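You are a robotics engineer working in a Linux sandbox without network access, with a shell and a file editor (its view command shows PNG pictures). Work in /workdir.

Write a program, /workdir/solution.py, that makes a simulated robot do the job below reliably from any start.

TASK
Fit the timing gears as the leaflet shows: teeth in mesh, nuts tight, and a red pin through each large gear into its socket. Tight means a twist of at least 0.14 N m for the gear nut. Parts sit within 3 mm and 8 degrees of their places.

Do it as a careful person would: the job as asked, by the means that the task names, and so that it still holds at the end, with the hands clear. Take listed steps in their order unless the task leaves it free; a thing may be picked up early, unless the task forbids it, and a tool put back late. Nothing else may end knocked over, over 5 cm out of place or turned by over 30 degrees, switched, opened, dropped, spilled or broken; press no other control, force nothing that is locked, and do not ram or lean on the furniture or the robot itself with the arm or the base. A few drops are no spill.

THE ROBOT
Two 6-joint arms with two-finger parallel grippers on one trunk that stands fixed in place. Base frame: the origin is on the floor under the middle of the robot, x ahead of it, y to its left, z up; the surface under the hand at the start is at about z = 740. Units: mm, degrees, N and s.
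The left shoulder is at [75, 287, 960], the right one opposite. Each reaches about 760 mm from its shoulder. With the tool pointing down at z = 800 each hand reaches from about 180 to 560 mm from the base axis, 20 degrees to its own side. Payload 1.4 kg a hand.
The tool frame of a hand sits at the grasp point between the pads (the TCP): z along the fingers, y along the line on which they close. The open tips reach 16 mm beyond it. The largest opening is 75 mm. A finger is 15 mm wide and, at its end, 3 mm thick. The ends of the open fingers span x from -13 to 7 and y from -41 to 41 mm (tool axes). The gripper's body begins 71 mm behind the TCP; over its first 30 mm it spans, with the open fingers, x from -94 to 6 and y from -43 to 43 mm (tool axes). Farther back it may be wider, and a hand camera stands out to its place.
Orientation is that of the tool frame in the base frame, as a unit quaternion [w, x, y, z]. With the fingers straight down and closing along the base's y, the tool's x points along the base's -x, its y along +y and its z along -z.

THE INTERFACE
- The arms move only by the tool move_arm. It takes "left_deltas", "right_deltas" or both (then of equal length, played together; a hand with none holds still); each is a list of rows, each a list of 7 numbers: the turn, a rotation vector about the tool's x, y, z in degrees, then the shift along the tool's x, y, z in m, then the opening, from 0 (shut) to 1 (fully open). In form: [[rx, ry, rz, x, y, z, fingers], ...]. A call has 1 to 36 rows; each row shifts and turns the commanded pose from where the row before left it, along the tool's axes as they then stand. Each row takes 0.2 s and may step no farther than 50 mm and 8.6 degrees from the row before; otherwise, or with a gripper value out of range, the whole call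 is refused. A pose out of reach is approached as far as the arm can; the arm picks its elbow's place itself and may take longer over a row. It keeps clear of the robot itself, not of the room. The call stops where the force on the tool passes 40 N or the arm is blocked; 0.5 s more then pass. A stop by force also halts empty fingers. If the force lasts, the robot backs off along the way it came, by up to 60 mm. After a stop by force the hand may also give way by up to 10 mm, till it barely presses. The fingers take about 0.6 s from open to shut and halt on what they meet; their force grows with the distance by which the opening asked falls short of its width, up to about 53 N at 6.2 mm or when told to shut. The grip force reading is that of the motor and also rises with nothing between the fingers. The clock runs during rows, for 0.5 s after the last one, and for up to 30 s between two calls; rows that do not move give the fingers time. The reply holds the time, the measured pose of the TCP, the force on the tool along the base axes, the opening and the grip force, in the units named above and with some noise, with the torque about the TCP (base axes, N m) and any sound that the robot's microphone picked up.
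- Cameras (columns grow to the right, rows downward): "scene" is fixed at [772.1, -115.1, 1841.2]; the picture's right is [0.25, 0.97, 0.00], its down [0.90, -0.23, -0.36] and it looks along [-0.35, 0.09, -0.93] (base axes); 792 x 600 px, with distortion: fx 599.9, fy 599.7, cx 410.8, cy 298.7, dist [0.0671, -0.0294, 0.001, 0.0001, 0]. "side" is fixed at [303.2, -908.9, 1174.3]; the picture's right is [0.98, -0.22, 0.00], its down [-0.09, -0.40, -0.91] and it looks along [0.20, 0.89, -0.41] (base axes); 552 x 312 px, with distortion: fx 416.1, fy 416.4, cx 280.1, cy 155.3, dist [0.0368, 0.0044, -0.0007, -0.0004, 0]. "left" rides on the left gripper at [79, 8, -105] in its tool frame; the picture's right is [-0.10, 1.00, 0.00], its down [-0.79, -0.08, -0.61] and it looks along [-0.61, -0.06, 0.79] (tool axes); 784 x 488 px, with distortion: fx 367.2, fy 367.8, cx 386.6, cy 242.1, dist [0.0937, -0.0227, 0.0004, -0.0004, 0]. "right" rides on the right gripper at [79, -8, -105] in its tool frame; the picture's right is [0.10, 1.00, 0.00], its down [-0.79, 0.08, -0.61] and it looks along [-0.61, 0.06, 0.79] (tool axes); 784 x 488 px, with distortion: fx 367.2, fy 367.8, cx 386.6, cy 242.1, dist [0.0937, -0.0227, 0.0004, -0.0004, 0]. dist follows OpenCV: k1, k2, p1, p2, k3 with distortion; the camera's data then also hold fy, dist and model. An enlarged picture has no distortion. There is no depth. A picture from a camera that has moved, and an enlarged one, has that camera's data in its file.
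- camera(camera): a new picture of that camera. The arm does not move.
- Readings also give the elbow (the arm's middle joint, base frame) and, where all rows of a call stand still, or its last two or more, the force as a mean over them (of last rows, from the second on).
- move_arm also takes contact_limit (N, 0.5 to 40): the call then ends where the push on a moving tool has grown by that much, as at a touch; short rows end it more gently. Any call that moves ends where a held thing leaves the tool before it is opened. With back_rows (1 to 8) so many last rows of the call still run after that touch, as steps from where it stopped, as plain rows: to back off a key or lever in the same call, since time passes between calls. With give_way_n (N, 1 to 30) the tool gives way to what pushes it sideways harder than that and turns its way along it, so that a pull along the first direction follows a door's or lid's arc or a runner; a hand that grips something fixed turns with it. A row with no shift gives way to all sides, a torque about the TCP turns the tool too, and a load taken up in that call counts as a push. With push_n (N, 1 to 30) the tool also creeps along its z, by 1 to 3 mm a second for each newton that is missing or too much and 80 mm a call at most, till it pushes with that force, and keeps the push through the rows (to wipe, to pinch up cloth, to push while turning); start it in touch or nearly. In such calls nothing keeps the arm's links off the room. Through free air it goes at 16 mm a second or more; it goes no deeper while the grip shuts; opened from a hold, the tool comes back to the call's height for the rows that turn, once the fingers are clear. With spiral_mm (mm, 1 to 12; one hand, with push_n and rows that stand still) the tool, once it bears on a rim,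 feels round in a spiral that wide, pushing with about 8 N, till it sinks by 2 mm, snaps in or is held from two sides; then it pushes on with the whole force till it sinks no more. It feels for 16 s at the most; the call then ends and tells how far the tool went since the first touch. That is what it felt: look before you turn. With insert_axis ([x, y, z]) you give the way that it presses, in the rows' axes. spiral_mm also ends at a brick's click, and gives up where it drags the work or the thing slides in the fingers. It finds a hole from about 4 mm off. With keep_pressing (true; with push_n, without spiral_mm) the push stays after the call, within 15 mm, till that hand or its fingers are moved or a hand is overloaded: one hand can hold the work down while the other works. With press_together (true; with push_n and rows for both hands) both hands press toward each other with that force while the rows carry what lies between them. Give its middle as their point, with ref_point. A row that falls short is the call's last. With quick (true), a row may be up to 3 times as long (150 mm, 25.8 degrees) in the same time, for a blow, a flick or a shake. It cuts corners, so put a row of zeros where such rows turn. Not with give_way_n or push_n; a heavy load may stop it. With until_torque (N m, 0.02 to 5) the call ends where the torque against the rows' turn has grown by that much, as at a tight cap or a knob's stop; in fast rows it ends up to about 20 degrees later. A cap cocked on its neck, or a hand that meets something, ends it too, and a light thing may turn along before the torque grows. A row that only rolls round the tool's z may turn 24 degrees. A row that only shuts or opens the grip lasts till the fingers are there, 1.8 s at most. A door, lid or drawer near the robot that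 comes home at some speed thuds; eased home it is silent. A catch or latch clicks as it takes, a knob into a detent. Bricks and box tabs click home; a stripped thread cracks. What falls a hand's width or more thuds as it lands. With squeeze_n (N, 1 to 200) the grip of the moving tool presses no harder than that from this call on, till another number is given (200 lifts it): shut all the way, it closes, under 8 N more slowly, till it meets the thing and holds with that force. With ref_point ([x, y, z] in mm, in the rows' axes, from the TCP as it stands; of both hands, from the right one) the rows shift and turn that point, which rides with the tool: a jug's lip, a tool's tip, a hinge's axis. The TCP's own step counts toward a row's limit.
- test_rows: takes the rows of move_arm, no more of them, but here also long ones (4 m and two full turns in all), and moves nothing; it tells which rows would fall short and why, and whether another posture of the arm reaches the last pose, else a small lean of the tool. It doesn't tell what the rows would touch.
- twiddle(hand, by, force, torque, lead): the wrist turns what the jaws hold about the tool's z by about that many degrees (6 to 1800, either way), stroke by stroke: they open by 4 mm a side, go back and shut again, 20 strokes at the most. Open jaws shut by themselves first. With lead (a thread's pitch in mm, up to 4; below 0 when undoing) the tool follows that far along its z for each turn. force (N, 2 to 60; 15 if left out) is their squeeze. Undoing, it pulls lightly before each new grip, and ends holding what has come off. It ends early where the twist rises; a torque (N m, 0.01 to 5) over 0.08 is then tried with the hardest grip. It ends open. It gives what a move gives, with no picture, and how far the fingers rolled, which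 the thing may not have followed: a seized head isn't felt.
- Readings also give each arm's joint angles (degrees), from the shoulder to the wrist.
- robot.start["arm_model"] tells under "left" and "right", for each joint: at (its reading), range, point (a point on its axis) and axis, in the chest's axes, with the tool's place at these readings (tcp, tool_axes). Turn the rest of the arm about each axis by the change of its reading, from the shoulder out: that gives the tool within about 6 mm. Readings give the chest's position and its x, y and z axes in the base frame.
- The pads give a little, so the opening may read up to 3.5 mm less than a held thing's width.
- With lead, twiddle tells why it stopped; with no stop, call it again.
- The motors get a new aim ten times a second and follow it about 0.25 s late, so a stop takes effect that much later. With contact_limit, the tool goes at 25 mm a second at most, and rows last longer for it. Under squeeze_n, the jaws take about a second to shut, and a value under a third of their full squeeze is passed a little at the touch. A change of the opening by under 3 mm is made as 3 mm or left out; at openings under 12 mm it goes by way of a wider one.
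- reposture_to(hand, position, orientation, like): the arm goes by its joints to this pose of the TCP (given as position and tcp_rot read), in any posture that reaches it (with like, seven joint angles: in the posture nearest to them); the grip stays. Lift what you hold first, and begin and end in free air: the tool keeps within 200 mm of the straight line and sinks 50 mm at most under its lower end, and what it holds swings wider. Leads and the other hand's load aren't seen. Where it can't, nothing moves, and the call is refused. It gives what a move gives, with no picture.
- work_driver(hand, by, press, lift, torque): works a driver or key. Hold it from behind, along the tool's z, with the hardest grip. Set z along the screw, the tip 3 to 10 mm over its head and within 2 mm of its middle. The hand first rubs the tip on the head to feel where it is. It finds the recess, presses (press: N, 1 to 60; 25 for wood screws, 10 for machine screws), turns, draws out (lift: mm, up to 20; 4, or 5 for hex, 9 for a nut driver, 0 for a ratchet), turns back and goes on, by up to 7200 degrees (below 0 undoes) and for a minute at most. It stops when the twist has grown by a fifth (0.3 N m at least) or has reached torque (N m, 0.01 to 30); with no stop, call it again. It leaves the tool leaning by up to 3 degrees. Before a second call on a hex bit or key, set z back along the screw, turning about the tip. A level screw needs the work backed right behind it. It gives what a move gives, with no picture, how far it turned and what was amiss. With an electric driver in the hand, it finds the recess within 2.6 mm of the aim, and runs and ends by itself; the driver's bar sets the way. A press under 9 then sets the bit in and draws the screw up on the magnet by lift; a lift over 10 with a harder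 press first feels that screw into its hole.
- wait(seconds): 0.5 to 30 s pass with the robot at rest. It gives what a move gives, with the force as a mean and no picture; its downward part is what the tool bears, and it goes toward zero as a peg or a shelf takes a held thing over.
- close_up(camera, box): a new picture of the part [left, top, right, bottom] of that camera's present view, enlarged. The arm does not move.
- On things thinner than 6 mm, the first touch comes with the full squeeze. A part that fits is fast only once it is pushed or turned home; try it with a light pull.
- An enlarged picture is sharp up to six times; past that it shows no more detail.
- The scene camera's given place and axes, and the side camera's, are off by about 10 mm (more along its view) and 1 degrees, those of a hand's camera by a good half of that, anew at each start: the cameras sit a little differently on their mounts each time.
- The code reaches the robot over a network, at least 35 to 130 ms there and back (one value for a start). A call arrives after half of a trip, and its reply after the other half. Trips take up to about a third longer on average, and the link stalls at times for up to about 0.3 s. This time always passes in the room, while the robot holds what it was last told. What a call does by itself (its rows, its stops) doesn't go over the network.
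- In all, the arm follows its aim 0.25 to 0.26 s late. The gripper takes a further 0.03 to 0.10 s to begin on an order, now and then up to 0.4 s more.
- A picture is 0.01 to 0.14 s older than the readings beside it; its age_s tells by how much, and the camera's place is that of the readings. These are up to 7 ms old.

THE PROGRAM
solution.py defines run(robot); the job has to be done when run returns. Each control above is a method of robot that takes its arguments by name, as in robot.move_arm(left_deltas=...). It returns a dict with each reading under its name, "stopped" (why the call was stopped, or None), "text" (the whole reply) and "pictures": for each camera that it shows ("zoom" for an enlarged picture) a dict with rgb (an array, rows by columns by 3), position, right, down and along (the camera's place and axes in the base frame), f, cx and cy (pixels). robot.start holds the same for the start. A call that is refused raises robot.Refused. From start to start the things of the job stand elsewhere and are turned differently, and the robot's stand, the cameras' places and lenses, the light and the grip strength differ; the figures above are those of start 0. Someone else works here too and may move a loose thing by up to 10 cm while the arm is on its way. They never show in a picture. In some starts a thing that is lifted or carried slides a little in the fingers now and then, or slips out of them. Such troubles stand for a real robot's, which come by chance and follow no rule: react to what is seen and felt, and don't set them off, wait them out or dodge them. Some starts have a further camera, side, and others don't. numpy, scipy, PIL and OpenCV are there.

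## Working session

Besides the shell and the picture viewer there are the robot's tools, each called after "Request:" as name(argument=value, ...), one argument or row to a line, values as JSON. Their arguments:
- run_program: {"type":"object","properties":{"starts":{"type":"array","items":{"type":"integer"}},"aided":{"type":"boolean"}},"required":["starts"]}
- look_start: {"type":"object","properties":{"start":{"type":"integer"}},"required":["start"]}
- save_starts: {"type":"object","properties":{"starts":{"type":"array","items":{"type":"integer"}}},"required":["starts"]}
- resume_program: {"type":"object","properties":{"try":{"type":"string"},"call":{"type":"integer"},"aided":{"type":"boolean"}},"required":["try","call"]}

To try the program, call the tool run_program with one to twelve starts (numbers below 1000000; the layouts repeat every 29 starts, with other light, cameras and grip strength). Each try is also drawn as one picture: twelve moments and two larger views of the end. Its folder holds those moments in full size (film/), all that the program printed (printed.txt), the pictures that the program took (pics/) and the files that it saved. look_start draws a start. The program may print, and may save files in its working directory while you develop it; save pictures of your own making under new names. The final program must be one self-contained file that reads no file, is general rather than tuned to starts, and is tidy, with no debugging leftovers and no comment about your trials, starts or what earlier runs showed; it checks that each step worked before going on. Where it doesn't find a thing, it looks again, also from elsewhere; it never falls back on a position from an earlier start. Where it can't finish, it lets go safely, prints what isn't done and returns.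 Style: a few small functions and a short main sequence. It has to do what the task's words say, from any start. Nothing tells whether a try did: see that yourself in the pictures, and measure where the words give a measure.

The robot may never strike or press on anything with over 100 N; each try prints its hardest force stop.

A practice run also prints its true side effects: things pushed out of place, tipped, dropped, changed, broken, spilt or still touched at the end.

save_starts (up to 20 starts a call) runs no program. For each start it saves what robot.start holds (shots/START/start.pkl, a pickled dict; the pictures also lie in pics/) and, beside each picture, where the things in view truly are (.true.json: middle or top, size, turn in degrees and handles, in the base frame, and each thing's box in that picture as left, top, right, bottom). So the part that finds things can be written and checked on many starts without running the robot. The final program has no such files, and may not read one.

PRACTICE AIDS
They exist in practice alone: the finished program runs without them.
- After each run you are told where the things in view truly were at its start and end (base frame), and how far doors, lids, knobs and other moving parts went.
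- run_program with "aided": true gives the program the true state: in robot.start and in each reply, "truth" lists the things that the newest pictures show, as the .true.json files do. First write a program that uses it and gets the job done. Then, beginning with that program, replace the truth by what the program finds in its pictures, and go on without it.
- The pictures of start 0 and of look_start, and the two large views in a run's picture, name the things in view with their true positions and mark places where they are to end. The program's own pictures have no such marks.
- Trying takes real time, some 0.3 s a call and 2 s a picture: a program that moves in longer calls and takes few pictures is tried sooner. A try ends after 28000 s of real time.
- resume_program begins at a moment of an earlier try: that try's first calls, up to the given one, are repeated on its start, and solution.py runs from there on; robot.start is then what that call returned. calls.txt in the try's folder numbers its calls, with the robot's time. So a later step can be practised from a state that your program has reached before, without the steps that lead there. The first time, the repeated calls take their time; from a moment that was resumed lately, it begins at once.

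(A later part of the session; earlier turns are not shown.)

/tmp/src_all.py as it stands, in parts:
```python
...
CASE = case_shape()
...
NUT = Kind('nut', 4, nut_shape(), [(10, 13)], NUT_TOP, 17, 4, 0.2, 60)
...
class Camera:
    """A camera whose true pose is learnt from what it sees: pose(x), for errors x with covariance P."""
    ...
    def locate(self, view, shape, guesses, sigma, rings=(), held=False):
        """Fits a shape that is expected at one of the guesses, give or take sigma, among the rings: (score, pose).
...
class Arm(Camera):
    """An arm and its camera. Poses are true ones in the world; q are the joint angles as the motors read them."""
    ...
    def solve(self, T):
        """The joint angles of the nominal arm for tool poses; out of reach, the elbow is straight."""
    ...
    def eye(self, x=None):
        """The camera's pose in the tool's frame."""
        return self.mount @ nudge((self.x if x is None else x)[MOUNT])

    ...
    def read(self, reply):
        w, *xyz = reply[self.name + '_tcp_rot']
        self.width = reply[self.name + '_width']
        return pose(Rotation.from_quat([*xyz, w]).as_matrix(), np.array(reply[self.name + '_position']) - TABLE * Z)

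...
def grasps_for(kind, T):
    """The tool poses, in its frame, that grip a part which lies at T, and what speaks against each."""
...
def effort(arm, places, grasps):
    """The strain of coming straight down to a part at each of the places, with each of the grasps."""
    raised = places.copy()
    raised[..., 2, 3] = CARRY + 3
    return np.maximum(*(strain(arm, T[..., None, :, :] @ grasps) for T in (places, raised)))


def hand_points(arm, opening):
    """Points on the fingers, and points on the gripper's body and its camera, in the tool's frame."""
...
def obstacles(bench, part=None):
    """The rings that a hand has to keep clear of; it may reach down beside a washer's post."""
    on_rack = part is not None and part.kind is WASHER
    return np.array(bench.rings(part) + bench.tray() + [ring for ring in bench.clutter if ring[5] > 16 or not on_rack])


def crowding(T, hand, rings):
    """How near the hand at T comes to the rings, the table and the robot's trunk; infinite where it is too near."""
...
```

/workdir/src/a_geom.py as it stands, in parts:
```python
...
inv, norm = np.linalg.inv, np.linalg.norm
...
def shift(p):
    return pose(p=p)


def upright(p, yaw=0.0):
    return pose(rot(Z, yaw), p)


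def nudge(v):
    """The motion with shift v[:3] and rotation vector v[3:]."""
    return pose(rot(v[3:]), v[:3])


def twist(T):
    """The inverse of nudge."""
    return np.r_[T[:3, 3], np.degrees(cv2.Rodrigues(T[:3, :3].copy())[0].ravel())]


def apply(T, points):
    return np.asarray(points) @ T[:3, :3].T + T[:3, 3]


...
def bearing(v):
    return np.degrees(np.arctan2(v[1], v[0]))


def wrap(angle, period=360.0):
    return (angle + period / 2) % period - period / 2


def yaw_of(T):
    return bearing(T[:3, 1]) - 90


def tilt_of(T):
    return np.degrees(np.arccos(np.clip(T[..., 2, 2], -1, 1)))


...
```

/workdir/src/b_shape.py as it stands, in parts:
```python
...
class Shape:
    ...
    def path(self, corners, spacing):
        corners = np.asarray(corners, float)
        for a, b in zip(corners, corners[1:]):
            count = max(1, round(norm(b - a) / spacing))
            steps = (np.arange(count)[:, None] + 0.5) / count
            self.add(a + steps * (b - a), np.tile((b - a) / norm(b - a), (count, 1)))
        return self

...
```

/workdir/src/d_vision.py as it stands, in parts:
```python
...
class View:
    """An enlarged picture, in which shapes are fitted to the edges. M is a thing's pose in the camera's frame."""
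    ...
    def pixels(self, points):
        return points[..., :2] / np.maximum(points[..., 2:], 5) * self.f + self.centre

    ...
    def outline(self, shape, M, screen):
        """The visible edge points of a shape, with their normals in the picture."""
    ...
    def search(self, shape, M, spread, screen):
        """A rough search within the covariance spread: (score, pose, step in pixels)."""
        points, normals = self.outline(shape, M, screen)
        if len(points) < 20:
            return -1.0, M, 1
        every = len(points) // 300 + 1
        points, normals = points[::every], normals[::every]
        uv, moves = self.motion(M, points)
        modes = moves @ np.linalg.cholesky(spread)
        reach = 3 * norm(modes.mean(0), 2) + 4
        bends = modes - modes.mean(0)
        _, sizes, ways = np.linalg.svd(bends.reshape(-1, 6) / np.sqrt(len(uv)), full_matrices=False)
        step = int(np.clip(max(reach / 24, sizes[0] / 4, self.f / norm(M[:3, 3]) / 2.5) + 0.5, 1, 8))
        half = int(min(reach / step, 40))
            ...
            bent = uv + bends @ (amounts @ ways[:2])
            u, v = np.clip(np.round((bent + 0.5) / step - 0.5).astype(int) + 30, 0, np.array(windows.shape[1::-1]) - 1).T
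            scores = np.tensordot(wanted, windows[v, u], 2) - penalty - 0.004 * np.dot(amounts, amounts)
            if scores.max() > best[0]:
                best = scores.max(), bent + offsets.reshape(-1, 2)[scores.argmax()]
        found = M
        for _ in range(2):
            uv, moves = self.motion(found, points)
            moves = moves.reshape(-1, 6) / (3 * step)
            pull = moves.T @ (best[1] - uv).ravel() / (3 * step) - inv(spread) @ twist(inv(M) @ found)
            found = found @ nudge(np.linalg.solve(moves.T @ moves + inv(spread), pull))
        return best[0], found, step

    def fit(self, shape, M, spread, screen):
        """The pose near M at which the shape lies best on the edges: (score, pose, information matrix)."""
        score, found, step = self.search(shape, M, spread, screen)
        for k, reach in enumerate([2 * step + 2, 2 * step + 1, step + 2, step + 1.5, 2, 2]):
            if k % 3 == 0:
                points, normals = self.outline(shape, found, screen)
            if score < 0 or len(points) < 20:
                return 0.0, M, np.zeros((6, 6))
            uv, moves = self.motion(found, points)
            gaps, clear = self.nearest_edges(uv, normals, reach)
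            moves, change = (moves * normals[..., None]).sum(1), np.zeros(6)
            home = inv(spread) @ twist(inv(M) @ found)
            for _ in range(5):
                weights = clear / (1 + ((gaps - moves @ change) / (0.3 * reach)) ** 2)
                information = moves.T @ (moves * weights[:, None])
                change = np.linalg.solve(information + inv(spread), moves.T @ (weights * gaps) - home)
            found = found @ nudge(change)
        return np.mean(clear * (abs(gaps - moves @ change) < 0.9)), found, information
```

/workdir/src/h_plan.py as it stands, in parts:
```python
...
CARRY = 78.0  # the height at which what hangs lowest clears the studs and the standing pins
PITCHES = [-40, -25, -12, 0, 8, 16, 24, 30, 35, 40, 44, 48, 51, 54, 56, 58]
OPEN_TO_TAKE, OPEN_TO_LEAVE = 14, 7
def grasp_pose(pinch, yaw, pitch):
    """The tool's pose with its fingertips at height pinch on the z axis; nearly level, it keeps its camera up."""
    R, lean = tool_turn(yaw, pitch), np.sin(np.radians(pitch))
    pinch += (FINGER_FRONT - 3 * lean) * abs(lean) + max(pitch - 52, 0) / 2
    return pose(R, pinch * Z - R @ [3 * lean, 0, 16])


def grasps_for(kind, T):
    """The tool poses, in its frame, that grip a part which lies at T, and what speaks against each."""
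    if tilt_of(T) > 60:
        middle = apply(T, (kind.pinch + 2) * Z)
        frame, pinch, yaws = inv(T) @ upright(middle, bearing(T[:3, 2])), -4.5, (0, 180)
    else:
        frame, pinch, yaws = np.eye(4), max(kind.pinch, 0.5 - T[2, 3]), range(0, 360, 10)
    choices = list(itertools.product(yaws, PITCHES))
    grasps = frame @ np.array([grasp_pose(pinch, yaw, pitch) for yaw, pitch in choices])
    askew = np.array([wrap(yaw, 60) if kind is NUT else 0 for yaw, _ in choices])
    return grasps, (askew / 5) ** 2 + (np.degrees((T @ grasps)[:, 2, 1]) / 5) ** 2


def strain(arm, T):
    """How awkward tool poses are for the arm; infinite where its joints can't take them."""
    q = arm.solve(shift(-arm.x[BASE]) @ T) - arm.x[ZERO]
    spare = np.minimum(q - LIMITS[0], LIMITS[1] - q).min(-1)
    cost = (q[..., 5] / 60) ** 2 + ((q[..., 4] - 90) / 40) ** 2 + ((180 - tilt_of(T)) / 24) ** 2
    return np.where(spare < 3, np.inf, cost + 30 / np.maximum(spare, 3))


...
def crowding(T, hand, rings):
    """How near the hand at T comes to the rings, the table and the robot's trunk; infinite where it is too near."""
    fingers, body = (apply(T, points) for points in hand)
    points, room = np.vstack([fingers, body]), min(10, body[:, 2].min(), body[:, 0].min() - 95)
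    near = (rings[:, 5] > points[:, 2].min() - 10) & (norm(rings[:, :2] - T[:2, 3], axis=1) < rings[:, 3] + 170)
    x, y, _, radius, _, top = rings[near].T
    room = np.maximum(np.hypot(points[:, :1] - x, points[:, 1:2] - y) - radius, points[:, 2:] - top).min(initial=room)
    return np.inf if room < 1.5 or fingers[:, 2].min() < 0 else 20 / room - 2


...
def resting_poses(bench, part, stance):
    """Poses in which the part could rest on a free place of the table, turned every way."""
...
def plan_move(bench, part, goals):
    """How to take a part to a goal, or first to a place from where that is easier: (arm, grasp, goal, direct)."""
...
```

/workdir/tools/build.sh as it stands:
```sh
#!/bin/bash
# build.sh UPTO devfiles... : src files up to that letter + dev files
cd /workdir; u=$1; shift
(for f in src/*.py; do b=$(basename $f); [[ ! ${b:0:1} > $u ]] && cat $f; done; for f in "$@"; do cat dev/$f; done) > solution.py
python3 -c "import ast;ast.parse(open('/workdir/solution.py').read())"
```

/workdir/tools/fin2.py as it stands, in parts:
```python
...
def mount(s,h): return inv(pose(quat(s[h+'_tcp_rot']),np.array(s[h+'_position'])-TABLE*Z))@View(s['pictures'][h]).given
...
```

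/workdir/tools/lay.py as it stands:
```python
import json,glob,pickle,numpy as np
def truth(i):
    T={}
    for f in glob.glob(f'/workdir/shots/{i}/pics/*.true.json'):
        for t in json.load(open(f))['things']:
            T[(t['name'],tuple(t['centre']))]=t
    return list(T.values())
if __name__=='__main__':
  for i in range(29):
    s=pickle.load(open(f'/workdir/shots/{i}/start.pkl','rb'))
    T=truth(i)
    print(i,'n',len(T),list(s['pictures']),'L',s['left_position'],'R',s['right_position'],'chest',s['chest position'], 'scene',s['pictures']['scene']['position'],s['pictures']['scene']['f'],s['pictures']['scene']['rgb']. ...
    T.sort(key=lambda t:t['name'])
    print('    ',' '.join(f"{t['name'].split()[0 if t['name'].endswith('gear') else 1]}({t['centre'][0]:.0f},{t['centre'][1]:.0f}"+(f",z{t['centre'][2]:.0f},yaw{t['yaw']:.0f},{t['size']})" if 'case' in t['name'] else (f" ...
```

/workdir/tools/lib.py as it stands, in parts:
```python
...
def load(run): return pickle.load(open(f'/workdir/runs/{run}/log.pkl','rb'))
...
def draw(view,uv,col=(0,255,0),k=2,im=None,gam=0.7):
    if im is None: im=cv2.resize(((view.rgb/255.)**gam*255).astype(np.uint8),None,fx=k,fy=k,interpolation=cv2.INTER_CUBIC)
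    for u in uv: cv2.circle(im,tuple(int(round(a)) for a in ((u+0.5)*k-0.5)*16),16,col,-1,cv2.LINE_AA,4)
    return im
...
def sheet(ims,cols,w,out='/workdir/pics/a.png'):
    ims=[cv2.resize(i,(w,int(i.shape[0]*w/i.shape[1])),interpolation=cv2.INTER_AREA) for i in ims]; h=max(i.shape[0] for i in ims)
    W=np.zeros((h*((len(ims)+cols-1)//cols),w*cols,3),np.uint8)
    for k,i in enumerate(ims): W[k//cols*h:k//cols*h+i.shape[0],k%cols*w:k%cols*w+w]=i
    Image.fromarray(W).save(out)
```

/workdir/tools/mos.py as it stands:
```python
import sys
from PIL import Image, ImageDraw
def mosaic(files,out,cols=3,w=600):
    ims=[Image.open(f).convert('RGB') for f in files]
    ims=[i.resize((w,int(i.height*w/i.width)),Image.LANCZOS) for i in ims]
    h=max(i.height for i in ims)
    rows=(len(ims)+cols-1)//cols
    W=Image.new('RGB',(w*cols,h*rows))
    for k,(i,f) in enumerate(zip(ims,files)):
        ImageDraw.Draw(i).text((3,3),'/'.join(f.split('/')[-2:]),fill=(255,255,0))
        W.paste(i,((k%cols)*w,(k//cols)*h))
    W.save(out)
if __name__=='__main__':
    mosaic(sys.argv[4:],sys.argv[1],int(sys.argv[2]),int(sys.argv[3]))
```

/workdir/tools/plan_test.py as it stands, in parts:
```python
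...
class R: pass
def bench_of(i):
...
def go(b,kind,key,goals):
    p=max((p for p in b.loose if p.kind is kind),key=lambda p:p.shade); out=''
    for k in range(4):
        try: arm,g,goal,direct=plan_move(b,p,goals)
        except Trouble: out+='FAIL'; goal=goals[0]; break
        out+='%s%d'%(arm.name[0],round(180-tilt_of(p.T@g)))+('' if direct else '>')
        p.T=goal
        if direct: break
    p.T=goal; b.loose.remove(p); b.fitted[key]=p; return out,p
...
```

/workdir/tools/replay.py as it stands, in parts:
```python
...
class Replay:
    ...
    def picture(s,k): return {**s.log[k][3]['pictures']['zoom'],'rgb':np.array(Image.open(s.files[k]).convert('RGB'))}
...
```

```bash
cd /workdir/tools && cat > /tmp/t.py <<'E'
from plan_test import *
b=bench_of(4); p=max((p for p in b.loose if p.kind is NUT),key=lambda p:p.T[0,3]); a=b.arms[1]; print(p.T[:3,3],yaw_of(p.T),bearing(p.T[:3,3]-a.root), a.mount[:3,3])
G,f=grasps_for(NUT,p.T); e=effort(a,p.T,G); h=hand_points(a,31)
for k in np.flatnonzero(e<np.inf): T=p.T@G[k]; print(round(yaw_of(T)),180-tilt_of(T),f[k],e[k],crowding(T,h,obstacles(b,p)),apply(T,h[1])[:,2].min(),apply(T,h[0])[:,2].min(),a.solve(T))
for i in range(29):
    s=pickle.load(open(f'/workdir/shots/{i}/start.pkl','rb')); r=R(); r.start=s; print(Arm(r,'right').mount[:3,3],Arm(r,'left').mount[:3,3],end=';')
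E
PYTHONPATH=. python3 /tmp/t.py
```

```text
Traceback (most recent call last):
  File "/tmp/t.py", line 1, in <module>
    from plan_test import *
  File "/workdir/tools/plan_test.py", line 1, in <module>
    from lib import *
  File "/workdir/tools/lib.py", line 9, in <module>
    exec(compile(open('/tmp/src_all.py').read(),'/tmp/src_all.py','exec'))
    ~~~~^^^^^^^^^^^^^^^^^^^^^^^^^^^^^^^^^^^^^^^^^^^^^^^^^^^^^^^^^^^^^^^^^^
  File "/tmp/src_all.py", line 4, in <module>
    import cv2
ModuleNotFoundError: No module named 'cv2'
```

```bash
cd /workdir/tools && echo $PYTHONPATH; cp /tmp/t.py t.py; python3 t.py
```

```text
[ 762. -149.    0.] -179.0 12.139340886329498 [  79.49   -8.03 -104.9 ]
1 58.0 0.0 9.204778918027914 inf -7.149451526146667 7.0 [ 14.57  85.22  31.55   5.97 101.48   7.29]
11 56.0 4.0 15.145094661600139 inf -2.411465343033342 6.0 [12.38 86.59 27.6   9.82 91.14  0.77]
11 58.0 4.0 7.991783990142369 inf -7.149451526146667 7.0 [12.39 83.21 35.89  2.91 91.18  0.74]
21 58.0 16.0 8.605992347166403 inf -7.149451526146667 7.0 [10.2  84.42 33.27  4.77 80.85 -5.77]
[  79.68   -7.55 -105.12] [  78.41    8.21 -105.28];[  79.     -7.74 -105.13] [  79.39    6.67 -105.05];[  79.06   -7.24 -104.95] [  79.21    7.31 -104.92];[  78.79   -7.77 -105.71] [  79.42    6.82 -104.92];[  79.49   -8.03 -104.9 ] [  79.11    8.65 -104.74];[  79.34   -7.99 -105.27] [  78.8     8.26 -104.97];[  79.61   -7.64 -105.28] [  79.02    8.11 -104.85];[  79.81   -8.18 -105.25] [  79.4     8.75 -104.81];[  79.21   -7.82 -105.2 ] [  79.82    7.11 -105.1 ];[  78.64   -7.56 -105.03] [  79.1     6.96 -104.91];[  78.87   -7.58 -105.32] [  78.94    6.95 -105.09];[  78.9    -7.77 -104.95] [  79.41    7.31 -104.97];[  78.69   -7.31 -105.03] [  79.2     6.95 -104.7 ];[  79.99   -7.79 -105.18] [  78.87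    8.8  -105.  ];[  79.3    -7.44 -105.14] [  78.34    7.74 -105.41];[  78.59   -8.24 -105.28] [  79.88    7.22 -105.18];[  79.17   -8.33 -105.31] [  80.05    7.78 -105.07];[  78.77   -8.2  -105.08] [  80.33    7.61 -105.09];[  79.26   -8.18 -105.37] [  78.03    8.38 -102.53];[  79.19   -7.12 -105.32] [  78.49    7.18 -104.75];[  78.69   -7.51 -105.22] [  78.99    6.93 -104.99];[  78.7    -7.47 -104.96] [  79.24    7.06 -104.79];[  79.18   -8.27 -105.07] [  79.85    7.48 -104.87];[  79.06   -7.26 -105.2 ] [  78.3     7.29 -105.17];[  79.17   -8.18 -105.11] [  79.69    7.96 -105.17];[  78.66   -7.38 -105.08] [  78.87    7.12 -105.15];[  79.31   -8.18 -105.28] [  79.93    7.85 -104.95];[  78.63   -8.26 -103.92] [  79.63    8.21 -104.79];[  78.89   -7.83 -105.2 ] [  79.37    6.75 -105.3 ];
```

Request:
run_program(
  starts=[0],
)

```text
start 0: the program ran to its end; ended at 17 s after 20 calls; force stops 0; side effects: none; picture: runs/018_start0/film.png
truly, at the start (base frame, mm): idler bush middle [323.0, 100.0, 752.0], turned 169.0 degrees; idler gear middle [454.0, 524.0, 752.0], turned 163.0 degrees; gear washer middle [465.0, -166.0, 754.0], turned -90.0 degrees; crank gear middle [344.0, 425.0, 752.0], turned -1.0 degrees; gear washer middle [465.0, -222.0, 754.0], turned -90.0 degrees; cam gear middle [501.0, 278.0, 752.0], turned 61.0 degrees; gear washer middle [465.0, -278.0, 754.0], turned -90.0 degrees; pump gear middle [591.0, -187.0, 752.0], turned -115.0 degrees; gear washer middle [465.0, -334.0, 754.0], turned -90.0 degrees; timing pin middle [699.0, -402.0, 766.0], turned -101.0 degrees; timing pin middle [396.0, -121.0, 766.0], turned 157.0 degrees; gear nut middle [359.0, -167.0, 746.0], turned 82.0 degrees; gear nut middle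 [407.0, -268.0, 746.0], turned 20.0 degrees; gear nut middle [703.0, -186.0, 746.0], turned 102.0 degrees; gear nut middle [425.0, -386.0, 746.0], turned 141.0 degrees; timing case middle [475.0, 52.0, 771.0], turned -90.0 degrees
truly, at the end (base frame, mm): idler bush middle [323.0, 100.0, 752.0], turned 169.0 degrees; idler gear middle [454.0, 524.0, 752.0], turned 163.0 degrees; gear washer middle [465.0, -166.0, 754.0], turned -90.0 degrees; crank gear middle [344.0, 425.0, 752.0], turned -1.0 degrees; gear washer middle [465.0, -222.0, 754.0], turned -90.0 degrees; cam gear middle [501.0, 278.0, 752.0], turned 61.0 degrees; gear washer middle [465.0, -278.0, 754.0], turned -90.0 degrees; pump gear middle [591.0, -187.0, 752.0], turned -115.0 degrees; gear washer middle [465.0, -334.0, 754.0], turned -90.0 degrees; timing pin middle [699.0, -402.0, 766.0], turned -101.0 degrees; timing pin middle [396.0, -121.0, 766.0], turned 157.0 degrees; gear nut middle [359.0, -167.0, 746.0], turned 82.0 degrees; gear nut middle [407.0, -268.0, 746.0], turned 20.0 degrees; gear nut middle [703.0, -186.0, 746.0], turned 102.0 degrees; gear nut middle [425.0, -386.0, 746.0], turned 141.0 degrees
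T0[11] the timing case is not to be found
Stopped because the timing case is not to be found. Not done: get ready, touch.
end 1 calls 20 real 25
```

```bash
cd /workdir/runs/018_start0; cat log.txt | cut -c1-250; ls ov
```

```text
[0 t0]  ===== 0 get_ready real 0 cpu 0
[0 t0]  > free_hands 
[2 t11]  > search 
[2 t11]   > survey 
[11 t11]    case scene 0.32 innov [0. 0. 0.]
[11 t11]   survey missing [('large gear', 2), ('idler gear', 1), ('crank gear', 1), ('pin', 2), ('bush', 1), ('washer', 4), ('nut', 4)] clutter 0 places 0 shades []
[11 t11]   TROUBLE in search the timing case is not to be found
[11 t11]  FAILED the timing case is not to be found
[11 t11]  > free_hands 
[11 t11]  > search 
[11 t11]   > survey 
[20 t11]    case scene 0.32 innov [0. 0. 0.]
[20 t11]   survey missing [('large gear', 2), ('idler gear', 1), ('crank gear', 1), ('pin', 2), ('bush', 1), ('washer', 4), ('nut', 4)] clutter 0 places 0 shades []
[20 t11]   TROUBLE in search the timing case is not to be found
[20 t11]  > free_hands 
[20 t11]  END
0011_1.jpg
0020_1.jpg
```

View /workdir/runs/018_start0/ov/0011_1.jpg

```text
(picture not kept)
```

```bash
cd /workdir/tools && cat > t.py <<'E'
from lib import *
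from replay import *
R=Replay('018_start0'); c=Camera(R,'scene'); v=View(R.picture(10)); print(v.given, c.whole.given, v.f, v.centre)
f=View.search
def g(view,shape,M,spread,screen):
    r=f(view,shape,M,spread,screen); print('search',r[0],twist(inv(M)@r[1]),r[2],np.sqrt(np.diag(spread))); return r
View.search=g
f2=View.fit
def g2(view,shape,M,spread,screen):
    r=f2(view,shape,M,spread,screen); print('fit',r[0],twist(inv(M)@r[1])); sheet([draw(view,view.pixels(apply(T,view.outline(shape,T,screen)[0])),k=1) for T in (M,r[1])],2,790); return r
View.fit=g2
print(c.locate(v,CASE,[shift([480,50,0])],[20,20,.1,.03,.03,2]))
print(R.log[10][2])
E
python3 t.py
```

```text
[[   0.25    0.9    -0.35  772.1 ]
 [   0.97   -0.23    0.09 -115.1 ]
 [   0.     -0.36   -0.93 1101.2 ]
 [   0.      0.      0.      1.  ]] [[   0.25    0.9    -0.35  772.1 ]
 [   0.97   -0.23    0.09 -115.1 ]
 [   0.     -0.36   -0.93 1101.2 ]
 [   0.      0.      0.      1.  ]] 2108.2 [269.  58.]
search 0.4451626597588373 [ 27.58 -29.04 -33.82  -1.1   -1.37   0.15] 7 [29.29 29.33 14.6   1.    1.    2.24]
fit 0.8589677149832625 [ 29.39 -27.05 -14.6   -0.5   -1.06   0.5 ]
(np.float64(0.8589677149832625), array([[  1.  ,  -0.01,  -0.  , 489.6 ],
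       [  0.01,   1.  ,  -0.  ,  35.47],
       [  0.  ,   0.  ,   1.  ,  -0.  ],
       [  0.  ,   0.  ,   0.  ,   1.  ]]))
{'camera': 'scene', 'box': [334.05636797348564, 282.28053926376197, 560.2303427088532, 453.6244595178282]}
```

```bash
cd /workdir && python3 - <<'E'
def sub(f,a,b,n=1):
    s=open(f).read(); assert a in s,(f,a); open(f,'w').write(s.replace(a,b,n))
f='/workdir/src/d_vision.py'
sub(f,'''(score, pose, step in pixels)."""''','''(score, pose, step in pixels, the spread that is left)."""''')
sub(f,"return -1.0, M, 1\n","return -1.0, M, 1, spread\n")
sub(f,'''            moves = moves.reshape(-1, 6) / (3 * step)
            pull = moves.T @ (best[1] - uv).ravel() / (3 * step) - inv(spread) @ twist(inv(M) @ found)
            found = found @ nudge(np.linalg.solve(moves.T @ moves + inv(spread), pull))
        return best[0], found, step
''','''            moves, trust = moves.reshape(-1, 6), 4 / len(uv) / step ** 2
            left = inv(trust * moves.T @ moves + inv(spread))
            pull = trust * moves.T @ (best[1] - uv).ravel() - inv(spread) @ twist(inv(M) @ found)
            found = found @ nudge(left @ pull)
        return best[0], found, step, left
''')
sub(f,'''        score, found, step = self.search(shape, M, spread, screen)
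''','''        score, found, step, left = self.search(shape, M, spread, screen)
        if step > 3:
            score, found, step, _ = self.search(shape, found, inv(inv(9 * left) + inv(spread)), screen)
''')
sub(f,'''                weights = clear / (1 + ((gaps - moves @ change) / (0.3 * reach)) ** 2)
''','''                weights = clear / (1 + ((gaps - moves @ change) / (0.3 * reach)) ** 2) * (2 / reach) ** 3
''')
E
cat > tools/rp.py <<'E'
# replay a run's replies through the present source, as far as the calls agree
import sys,os,glob,shutil
sys.path.insert(0,'/workdir/tools')
from replay import *
run=sys.argv[1]; extra=sys.argv[2:]
src=''.join(open(f).read() for f in sorted(glob.glob('/workdir/src/*.py')))+''.join(open('/workdir/dev/'+f).read() for f in ['wrap.py']+extra)
d='/tmp/rp_'+run; shutil.rmtree(d,ignore_errors=True); os.makedirs(d); open(d+'/s.py','w').write(src); os.environ['OV']='1'
G={'__name__':'sol'}; exec(compile(src,d+'/s.py','exec'),G); os.chdir(d); R=Replay(run)
try: G['run'](R)
except End as e: print('END',e)
E
python3 tools/rp.py 018_start0; cat /tmp/rp_018_start0/log.txt | cut -c1-200 | head -20
```

```text
END 20
[0 t0]  ===== 0 get_ready real 0 cpu 0
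[0 t0]  > free_hands 
[2 t11]  > search 
[2 t11]   > survey 
[11 t11]    case scene 0.85 innov [ 5.3  -2.11  8.4 ]
[11 t11]    case scene 0.85 innov [ 0.15 -0.08 -0.05]
[12 t11]    poor fit 0.00 (513.7 257.2 0.0 y10.3 t0.0)
[12 t11]    TROUBLE in inspect the large gear is not where it should be
[13 t11]    poor fit 0.00 (608.1 -204.1 0.0 y0.0 t0.0)
[13 t11]    TROUBLE in inspect the large gear is not where it should be
[14 t11]    poor fit 0.00 (466.2 502.3 0.0 y6.3 t0.0)
[14 t11]    TROUBLE in inspect the idler gear is not where it should be
[15 t11]    poor fit 0.45 (505.6 254.8 0.0 y0.0 t0.0)
[15 t11]    TROUBLE in inspect the idler gear is not where it should be
[16 t11]    poor fit 0.25 (613.8 -200.1 0.0 y9.4 t0.0)
[16 t11]    TROUBLE in inspect the idler gear is not where it should be
[17 t11]    poor fit 0.00 (356.2 402.7 0.0 y0.0 t0.0)
[17 t11]    TROUBLE in inspect the crank gear is not where it should be
[18 t11]    poor fit 0.00 (413.1 -140.2 0.0 y0.0 t0.0)
[18 t11]    TROUBLE in inspect the pin is not where it should be
```

```bash
cd /workdir && tools/build.sh z wrap.py cam_touch.py
```

```text
(no output)
```

Request:
run_program(
  starts=[0],
)

```text
start 0: the program ran to its end; ended at 113 s after 77 calls; force stops 0; side effects: none; picture: runs/019_start0/film.png
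truly, at the start (base frame, mm): idler bush middle [323.0, 100.0, 752.0], turned 169.0 degrees; idler gear middle [454.0, 524.0, 752.0], turned 163.0 degrees; gear washer middle [465.0, -166.0, 754.0], turned -90.0 degrees; crank gear middle [344.0, 425.0, 752.0], turned -1.0 degrees; gear washer middle [465.0, -222.0, 754.0], turned -90.0 degrees; cam gear middle [501.0, 278.0, 752.0], turned 61.0 degrees; gear washer middle [465.0, -278.0, 754.0], turned -90.0 degrees; pump gear middle [591.0, -187.0, 752.0], turned -115.0 degrees; gear washer middle [465.0, -334.0, 754.0], turned -90.0 degrees; timing pin middle [699.0, -402.0, 766.0], turned -101.0 degrees; timing pin middle [396.0, -121.0, 766.0], turned 157.0 degrees; gear nut middle [359.0, -167.0, 746.0], turned 82.0 degrees; gear nut middle [407.0, -268.0, 746.0], turned 20.0 degrees; gear nut middle [703.0, -186.0, 746.0], turned 102.0 degrees; gear nut middle [425.0, -386.0, 746.0], turned 141.0 degrees; timing case middle [475.0, 52.0, 771.0], turned -90.0 degrees
truly, at the end (base frame, mm): idler bush middle [323.0, 100.0, 752.0], turned 169.0 degrees; idler gear middle [454.0, 524.0, 752.0], turned 163.0 degrees; gear washer middle [465.0, -166.0, 754.0], turned -90.0 degrees; crank gear middle [344.0, 425.0, 752.0], turned -1.0 degrees; gear washer middle [465.0, -222.0, 754.0], turned -90.0 degrees; cam gear middle [501.0, 278.0, 752.0], turned 61.0 degrees; gear washer middle [495.0, -278.0, 742.0], turned -104.0 degrees; pump gear middle [591.0, -187.0, 752.0], turned -115.0 degrees; gear washer middle [465.0, -334.0, 754.0], turned -90.0 degrees; timing pin middle [699.0, -402.0, 766.0], turned -101.0 degrees; timing pin middle [396.0, -121.0, 766.0], turned 157.0 degrees; gear nut middle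 [359.0, -167.0, 746.0], turned 82.0 degrees; gear nut middle [407.0, -268.0, 746.0], turned 20.0 degrees; gear nut middle [703.0, -186.0, 746.0], turned 102.0 degrees; gear nut middle [425.0, -386.0, 746.0], turned 141.0 degrees
end 2 calls 77 real 94
```

```bash
cd /workdir/runs/019_start0; cat log.txt | cut -c1-220
```

```text
[0 t0]  ===== 0 get_ready real 0 cpu 0
[0 t0]  > free_hands 
[2 t11]  > search 
[2 t11]   > survey 
[11 t11]    case scene 0.85 innov [ 5.3  -2.11  8.42]
[11 t11]    case scene 0.85 innov [ 0.15 -0.08 -0.05]
[12 t11]    inspect scene large gear@(513.8 257.5 -0.0 y61.1 t0.0) 0.84
[13 t11]    inspect scene large gear@(607.5 -204.4 -0.0 y-114.5 t0.0) 0.78
[14 t11]    inspect scene idler gear@(465.7 502.4 -0.0 y6.8 t0.0) 0.87
[15 t11]    inspect scene crank gear@(356.7 402.8 -0.0 y-0.5 t0.0) 0.90
[16 t11]    inspect scene pin@(412.5 -140.3 0.0 y0.0 t0.0) 0.90
[17 t11]    inspect scene pin@(715.9 -418.4 -0.0 y-8.5 t0.0) 0.83
[18 t11]    inspect scene bush@(338.0 79.2 0.0 y0.0 t0.0) 0.93
[19 t11]    inspect scene washer@(481.5 -184.5 11.4 y0.0 t2.7) 0.91
[20 t11]    inspect scene washer@(482.6 -351.9 11.2 y0.0 t2.4) 0.89
[21 t11]    inspect scene washer@(481.9 -240.3 11.5 y0.0 t2.2) 0.85
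[22 t11]    inspect scene washer@(482.2 -296.1 11.5 y0.0 t2.0) 0.84
[23 t11]    inspect scene nut@(424.3 -286.2 -0.0 y50.2 t0.0) 0.80
[24 t11]    inspect scene nut@(376.3 -185.9 -0.0 y52.2 t0.0) 0.81
[25 t11]    inspect scene nut@(443.4 -403.8 -0.0 y50.2 t0.0) 0.80
[26 t11]    inspect scene nut@(718.8 -203.0 -0.0 y12.8 t0.0) 0.70
[26 t11]   survey missing [] clutter 369 places 139 shades [np.float64(1.59), np.float64(0.67)]
[26 t11]  > calibrate  left
[28 t20]   held 0.95 moved [ 0.  0.  0.  0. -0. -0.]
[30 t22]   held 0.93 moved [-0.01  0.01 -0.    0.   -0.    0.  ]
[32 t29]   case left 0.83 innov [ 13.78 -28.03   7.61]
[34 t33]   case left 0.79 innov [1.66 0.62 0.62]
[36 t35]   case left 0.81 innov [-1.77  1.79 -2.78]
[38 t37]   case left 0.83 innov [ 0.61  0.31 -0.01]
[38 t37]  calibrate left base [  4.41 -20.6   -0.67] zero [ 0.59 -0.17 -0.3  -2.13  2.56  2.86] mount [-1.58  2.42  0.88 -0.07  0.57  0.59]
[38 t37]  > calibrate  right
[40 t39]   held 0.95 moved [ 0.  0.  0.  0. -0.  0.]
[42 t41]   held 0.95 moved [-0.04  0.    0.01  0.   -0.    0.  ]
[45 t54]   case right 0.78 innov [16.36 -9.38  7.41]
[47 t58]   case right 0.79 innov [ 2.25 -1.02 -0.03]
[49 t60]   case right 0.72 innov [-0.04 -2.03 -1.41]
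[51 t61]   case right 0.76 innov [-0.76  0.57 -0.08]
[51 t61]  calibrate right base [  3.88 -17.3   -0.22] zero [ 0.84 -0.23 -0.13 -2.96  2.54 -2.59] mount [-5.69  1.06  2.07  0.35  0.02 -0.06]
[51 t61]  ===== 1 touch real 61 cpu 7
[53 t69]  touch 52 16 fingers 14.5 camera 18.5 pitch 51.5 [-0.9, 0.5, 1.2] [0.0, -0.02, 0.0]
[54 t70]  touch 52 12 fingers 9.4 camera 14.2 pitch 51.3 [0.8, -0.2, -0.3] [-0.07, 0.02, -0.03]
[55 t72]  touch 52 8 fingers 5.4 camera 10.2 pitch 51.3 [-0.7, -0.2, 0.5] [0.04, 0.04, 0.04]
[56 t72]  touch 52 4 fingers 3.3 camera 7.5 pitch 51.5 [-1.2, 1.1, 0.4] [0.03, 0.07, -0.05]
[57 t74]  touch 52 0 fingers 3.1 camera 5.4 pitch 52.2 [-1.5, 0.7, 0.3] [0.01, 0.04, 0.02]
[58 t75]  touch 52 -4 fingers 2.4 camera 3.8 pitch 52.6 [-0.1, -0.5, 0.4] [0.0, 0.15, 0.04]
[61 t81]  touch 58 16 fingers 21.7 camera 6.0 pitch 58.5 [0.0, -0.5, 0.8] [0.04, 0.01, 0.01]
[62 t82]  touch 58 12 fingers 21.2 camera 3.1 pitch 59.4 [0.2, 0.5, 1.8] [-0.01, 0.26, -0.13]
[63 t84]  touch 58 8 fingers 22.3 camera 2.7 pitch 59.9 [0.2, -0.3, 3.4] [-0.05, 0.42, 0.01]
[64 t86]  touch 58 4 fingers 20.8 camera 0.0 pitch 60.3 [-0.7, 0.5, 4.9] [-0.07, 0.62, -0.04]
[65 t88]  touch 58 0 fingers 19.7 camera -2.1 pitch 60.7 [0.7, 0.1, 6.5] [-0.01, 1.12, 0.03]
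[66 t90]  touch 58 -4 fingers 18.5 camera -2.1 pitch 60.3 [-1.0, 0.7, 9.3] [-0.08, 1.37, -0.07]
[69 t96]  touch 62 28 fingers 26.8 camera 3.1 pitch 61.3 [-1.7, 1.1, 0.5] [0.0, 0.0, -0.01]
[70 t97]  touch 62 24 fingers 24.9 camera 0.6 pitch 61.5 [-1.1, 1.0, 1.4] [-0.02, 0.31, 0.01]
[71 t98]  touch 62 20 fingers 26.6 camera 0.5 pitch 62.1 [-1.4, -0.8, 4.2] [0.0, 0.7, 0.08]
[72 t100]  touch 62 16 fingers 26.8 camera 0.1 pitch 62.4 [-2.8, 0.3, 5.5] [0.01, 0.93, 0.0]
[73 t101]  touch 62 12 fingers 28.3 camera 0.1 pitch 62.9 [-2.0, 0.5, 5.8] [-0.04, 0.78, 0.03]
[74 t103]  touch 62 8 fingers 29.0 camera 0.0 pitch 63.2 [-4.5, 0.3, 11.8] [-0.05, 1.84, 0.12]
[75 t106]  touch 62 4 fingers 25.1 camera -3.8 pitch 63.1 [-6.0, -0.2, 10.7] [0.02, 1.67, -0.02]
[75 t106]  > free_hands 
[77 t113]  END
```

```bash
cd /workdir && python3 - <<'E'
def sub(f,a,b,n=1):
    s=open(f).read(); assert a in s,(f,a); open(f,'w').write(s.replace(a,b,n))
f='/workdir/src/h_plan.py'
s=open(f).read()
a,b=s.index('def grasps_for('),s.index('def strain(')
s=s[:a]+'''def grasps_for(kind, T):
    """The tool poses, in its frame, that grip a part which lies at T, and what speaks against each."""
    if tilt_of(T) > 60:
        frame = inv(T) @ upright(apply(T, (kind.pinch + 2) * Z), bearing(T[:3, 2]))
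        yaws, pinch, highest = (0, 180), -4.5, -2
    else:
        frame, yaws, pinch, highest = np.eye(4), range(0, 360, 10), kind.pinch, max(kind.height - 5, 1)
    grasps, faults = [], []
    for yaw, pitch in itertools.product(yaws, PITCHES):
        height = max(pinch, max(0.5, 2.4 * (pitch - 53)) - (T @ frame)[2, 3])  # keeps the camera off the table
        if height <= highest:
            grasps.append(frame @ grasp_pose(height, yaw, pitch))
            faults.append((np.degrees((T @ grasps[-1])[2, 1]) / 5) ** 2 + (kind is NUT) * (wrap(yaw, 60) / 5) ** 2)
    return np.array(grasps), np.array(faults)


'''+s[b:]
s=s.replace("min(10, body[:, 2].min(), body[:, 0].min() - 95)","min(10, body[:, 2].min() + 3.5, body[:, 0].min() - 95)").replace("51, 54, 56, 58]","51, 53, 55, 56, 58]")
open(f,'w').write(s)
sub('/workdir/tools/plan_test.py','''    for k in range(4):
''','''    if tilt_of(p.T)>60:
        for k in range(4):
            arm,g,goal,direct=plan_move(b,p,resting_poses(b,p,np.eye(4))); out+='%s%d/%d^'%(arm.name[0],round(180-tilt_of(p.T@g)),round(180-tilt_of(goal@g))); p.T=goal
            if direct: break
    for k in range(4):
''')
E
cd tools; python3 plan_test.py 1 4 23 24; cd ..; cat > dev/skip.py <<'E'
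SKIP['tighten_nut'] = lambda *a: None
E
tools/build.sh z wrap.py skip.py
```

```text
1 l24 l40 l24 r58>r30 l16 | r35 r24 r24 r16 | r35(l30/120) r44(l35/120) r24(r30/120) r16(l15/120) | r8>l35 r30 [15, 15, 30, 15, 15, 15, 30, 15] 2
4 l30 l30 l35 r35 l40 | r44 r30 r30 r24 | FAIL(l35/60) l30(l35/60) r30(r35/60) r55(l30/120) | r8>l44 r40 [20, 25, 30, 25, 25, 25, 30, 25] 3
23 l30 l35 l44 r24 l24 | r30 r16 r16 r16 | r35(l40/120) r16(r25/120) r16(r20/120) r8(r5/180) | l40 r30/30^l40/50^l30>r30 [20, 20, 30, 20, 15, 15, 30, 10] 2
24 l40 l40>l35 l40 r40 r16 | r40 r30 r24 r16 | l35(l40/60) r30(r45/120) r48(r40/120) r16(r20/120) | r8>l48 r40 [25, 30, 30, 25, 20, 20, 30, 20] 2
```

Request:
run_program(
  starts=[0,2,5],
)

```text
start 0: the program ran to its end; ended at 712 s after 674 calls; force stops 0; side effects: none; picture: runs/020_start0/film.png
truly, at the start (base frame, mm): idler bush middle [323.0, 100.0, 752.0], turned 169.0 degrees; idler gear middle [454.0, 524.0, 752.0], turned 163.0 degrees; gear washer middle [465.0, -166.0, 754.0], turned -90.0 degrees; crank gear middle [344.0, 425.0, 752.0], turned -1.0 degrees; gear washer middle [465.0, -222.0, 754.0], turned -90.0 degrees; cam gear middle [501.0, 278.0, 752.0], turned 61.0 degrees; gear washer middle [465.0, -278.0, 754.0], turned -90.0 degrees; pump gear middle [591.0, -187.0, 752.0], turned -115.0 degrees; gear washer middle [465.0, -334.0, 754.0], turned -90.0 degrees; timing pin middle [699.0, -402.0, 766.0], turned -101.0 degrees; timing pin middle [396.0, -121.0, 766.0], turned 157.0 degrees; gear nut middle [359.0, -167.0, 746.0], turned 82.0 degrees; gear nut middle [407.0, -268.0, 746.0], turned 20.0 degrees; gear nut middle [703.0, -186.0, 746.0], turned 102.0 degrees; gear nut middle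 [425.0, -386.0, 746.0], turned 141.0 degrees; timing case middle [475.0, 52.0, 771.0], turned -90.0 degrees
truly, at the end (base frame, mm): idler bush middle [478.0, 51.0, 770.0], turned 158.0 degrees; idler gear middle [478.0, 51.0, 771.0], turned 92.0 degrees; gear washer middle [481.0, 145.0, 778.0], turned -90.0 degrees; crank gear middle [422.0, 50.0, 770.0], turned -50.0 degrees; gear washer middle [465.0, -222.0, 754.0], turned -90.0 degrees; cam gear middle [503.0, 123.0, 778.0], turned 56.0 degrees; gear washer middle [465.0, -278.0, 754.0], turned -90.0 degrees; pump gear middle [505.0, -21.0, 770.0], turned -68.0 degrees; gear washer middle [503.0, 123.0, 792.0], turned -50.0 degrees; timing pin middle [699.0, -402.0, 766.0], turned -101.0 degrees; timing pin middle [396.0, -121.0, 766.0], turned 157.0 degrees; gear nut middle [359.0, -167.0, 746.0], turned 82.0 degrees; gear nut middle [407.0, -268.0, 746.0], turned 20.0 degrees; gear nut middle [703.0, -186.0, 746.0], turned 102.0 degrees; gear nut middle [425.0, -386.0, 746.0], turned 141.0 degrees
T6[314] the washer is not where it should be
T6[371] the washer is not where it should be
T6[422] the washer doesn't sit in its place
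T6[470] the washer doesn't sit in its place
T6[500] the washer has shifted in the grip
T6[672] the washer is not where it should be
Stopped because the washer is not where it should be. Not done: fit washer cam, fit washer idler, fit washer pump, fit washer crank, start nut cam, tighten nut cam, start nut idler, tighten nut idler, start nut pump, tighten nut pump, start nut crank, tighten nut crank, fit pin cam, fit pin pump.
end 7 calls 674 real 1010

start 2: the program ran to its end; ended at 0 s after 2 calls; force stops 0; side effects: none; picture: runs/020_start2/film.png
truly, at the start (base frame, mm): idler bush middle [434.0, 249.0, 752.0], turned -17.0 degrees; idler gear middle [496.0, 170.0, 752.0], turned -13.0 degrees; gear washer middle [515.0, -316.0, 754.0], turned -90.0 degrees; crank gear middle [664.0, 114.0, 752.0], turned 150.0 degrees; gear washer middle [515.0, -372.0, 754.0], turned -90.0 degrees; cam gear middle [333.0, -166.0, 752.0], turned -116.0 degrees; gear washer middle [515.0, -428.0, 754.0], turned -90.0 degrees; pump gear middle [750.0, -401.0, 752.0], turned 20.0 degrees; gear washer middle [515.0, -484.0, 754.0], turned -90.0 degrees; timing pin middle [649.0, -565.0, 766.0], turned 54.0 degrees; timing pin middle [461.0, -315.0, 766.0], turned 168.0 degrees; gear nut middle [667.0, -63.0, 746.0], turned 50.0 degrees; gear nut middle [449.0, -461.0, 746.0], turned 138.0 degrees; gear nut middle [404.0, -338.0, 746.0], turned -120.0 degrees; gear nut middle [359.0, -321.0, 746.0], turned 100.0 degrees; timing case middle [525.0, -98.0, 771.0], turned -90.0 degrees
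truly, at the end (base frame, mm): idler bush middle [434.0, 249.0, 752.0], turned -17.0 degrees; idler gear middle [496.0, 170.0, 752.0], turned -13.0 degrees; gear washer middle [515.0, -316.0, 754.0], turned -90.0 degrees; crank gear middle [664.0, 114.0, 752.0], turned 150.0 degrees; gear washer middle [515.0, -372.0, 754.0], turned -90.0 degrees; cam gear middle [333.0, -166.0, 752.0], turned -116.0 degrees; gear washer middle [515.0, -428.0, 754.0], turned -90.0 degrees; pump gear middle [750.0, -401.0, 752.0], turned 20.0 degrees; gear washer middle [515.0, -484.0, 754.0], turned -90.0 degrees; timing pin middle [649.0, -565.0, 766.0], turned 54.0 degrees; timing pin middle [461.0, -315.0, 766.0], turned 168.0 degrees; gear nut middle [667.0, -63.0, 746.0], turned 50.0 degrees; gear nut middle [449.0, -461.0, 746.0], turned 138.0 degrees; gear nut middle [404.0, -338.0, 746.0], turned -120.0 degrees; gear nut middle [359.0, -321.0, 746.0], turned 100.0 degrees; timing case middle [525.0, -98.0, 771.0], turned -90.0 degrees
Stopped because 1.0013333333333332 is not a number from 0 to 1. Not done: get ready, fit bush, fit gear cam, fit gear idler, fit gear pump, fit gear crank, fit washer cam, fit washer idler, fit washer pump, fit washer crank, start nut cam, tighten nut cam, start nut idler, tighten nut idler, start nut pump, tighten nut pump, start nut crank, tighten nut crank, fit pin cam, fit pin pump.
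end 1 calls 0 real 0

start 5: the program ran to its end; ended at 275 s after 338 calls; force stops 0; side effects: none; picture: runs/020_start5/film.png
truly, at the start (base frame, mm): idler bush middle [297.0, 175.0, 752.0], turned -51.0 degrees; idler gear middle [314.0, 366.0, 752.0], turned 110.0 degrees; gear washer middle [415.0, -266.0, 754.0], turned -90.0 degrees; crank gear middle [286.0, 84.0, 752.0], turned 92.0 degrees; gear washer middle [415.0, -322.0, 754.0], turned -90.0 degrees; cam gear middle [480.0, 250.0, 752.0], turned 52.0 degrees; gear washer middle [416.0, -365.0, 753.0], turned -86.0 degrees; pump gear middle [306.0, -296.0, 752.0], turned -8.0 degrees; gear washer middle [415.0, -434.0, 754.0], turned -90.0 degrees; timing pin middle [425.0, -536.0, 766.0], turned 61.0 degrees; timing pin middle [564.0, -419.0, 766.0], turned -32.0 degrees; gear nut middle [257.0, -141.0, 746.0], turned 15.0 degrees; gear nut middle [263.0, -428.0, 746.0], turned 35.0 degrees; gear nut middle [373.0, -456.0, 746.0], turned 180.0 degrees; gear nut middle [679.0, -340.0, 746.0], turned 137.0 degrees; timing case middle [425.0, -48.0, 771.0], turned -90.0 degrees
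truly, at the end (base frame, mm): idler bush middle [430.0, -50.0, 770.0], turned -60.0 degrees; idler gear middle [253.0, 408.0, 752.0], turned 109.0 degrees; gear washer middle [415.0, -266.0, 754.0], turned -90.0 degrees; crank gear middle [286.0, 84.0, 752.0], turned 92.0 degrees; gear washer middle [415.0, -322.0, 754.0], turned -90.0 degrees; cam gear middle [456.0, 22.0, 770.0], turned 65.0 degrees; gear washer middle [416.0, -365.0, 753.0], turned -86.0 degrees; pump gear middle [306.0, -296.0, 752.0], turned -8.0 degrees; gear washer middle [415.0, -434.0, 754.0], turned -90.0 degrees; timing pin middle [425.0, -536.0, 766.0], turned 61.0 degrees; timing pin middle [564.0, -419.0, 766.0], turned -32.0 degrees; gear nut middle [257.0, -141.0, 746.0], turned 15.0 degrees; gear nut middle [263.0, -428.0, 746.0], turned 35.0 degrees; gear nut middle [373.0, -456.0, 746.0], turned 180.0 degrees; gear nut middle [679.0, -340.0, 746.0], turned 137.0 degrees
T3[141] the idler gear is not where it should be
T3[178] the idler gear is not in the grip
T3[217] the idler gear is not in the grip
T3[256] the idler gear is not in the grip
T3[295] the idler gear is not in the grip
T3[334] the idler gear is not in the grip
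Stopped because the idler gear is not in the grip. Not done: fit gear idler, fit gear pump, fit gear crank, fit washer cam, fit washer idler, fit washer pump, fit washer crank, start nut cam, tighten nut cam, start nut idler, tighten nut idler, start nut pump, tighten nut pump, start nut crank, tighten nut crank, fit pin cam, fit pin pump.
end 4 calls 338 real 310
```

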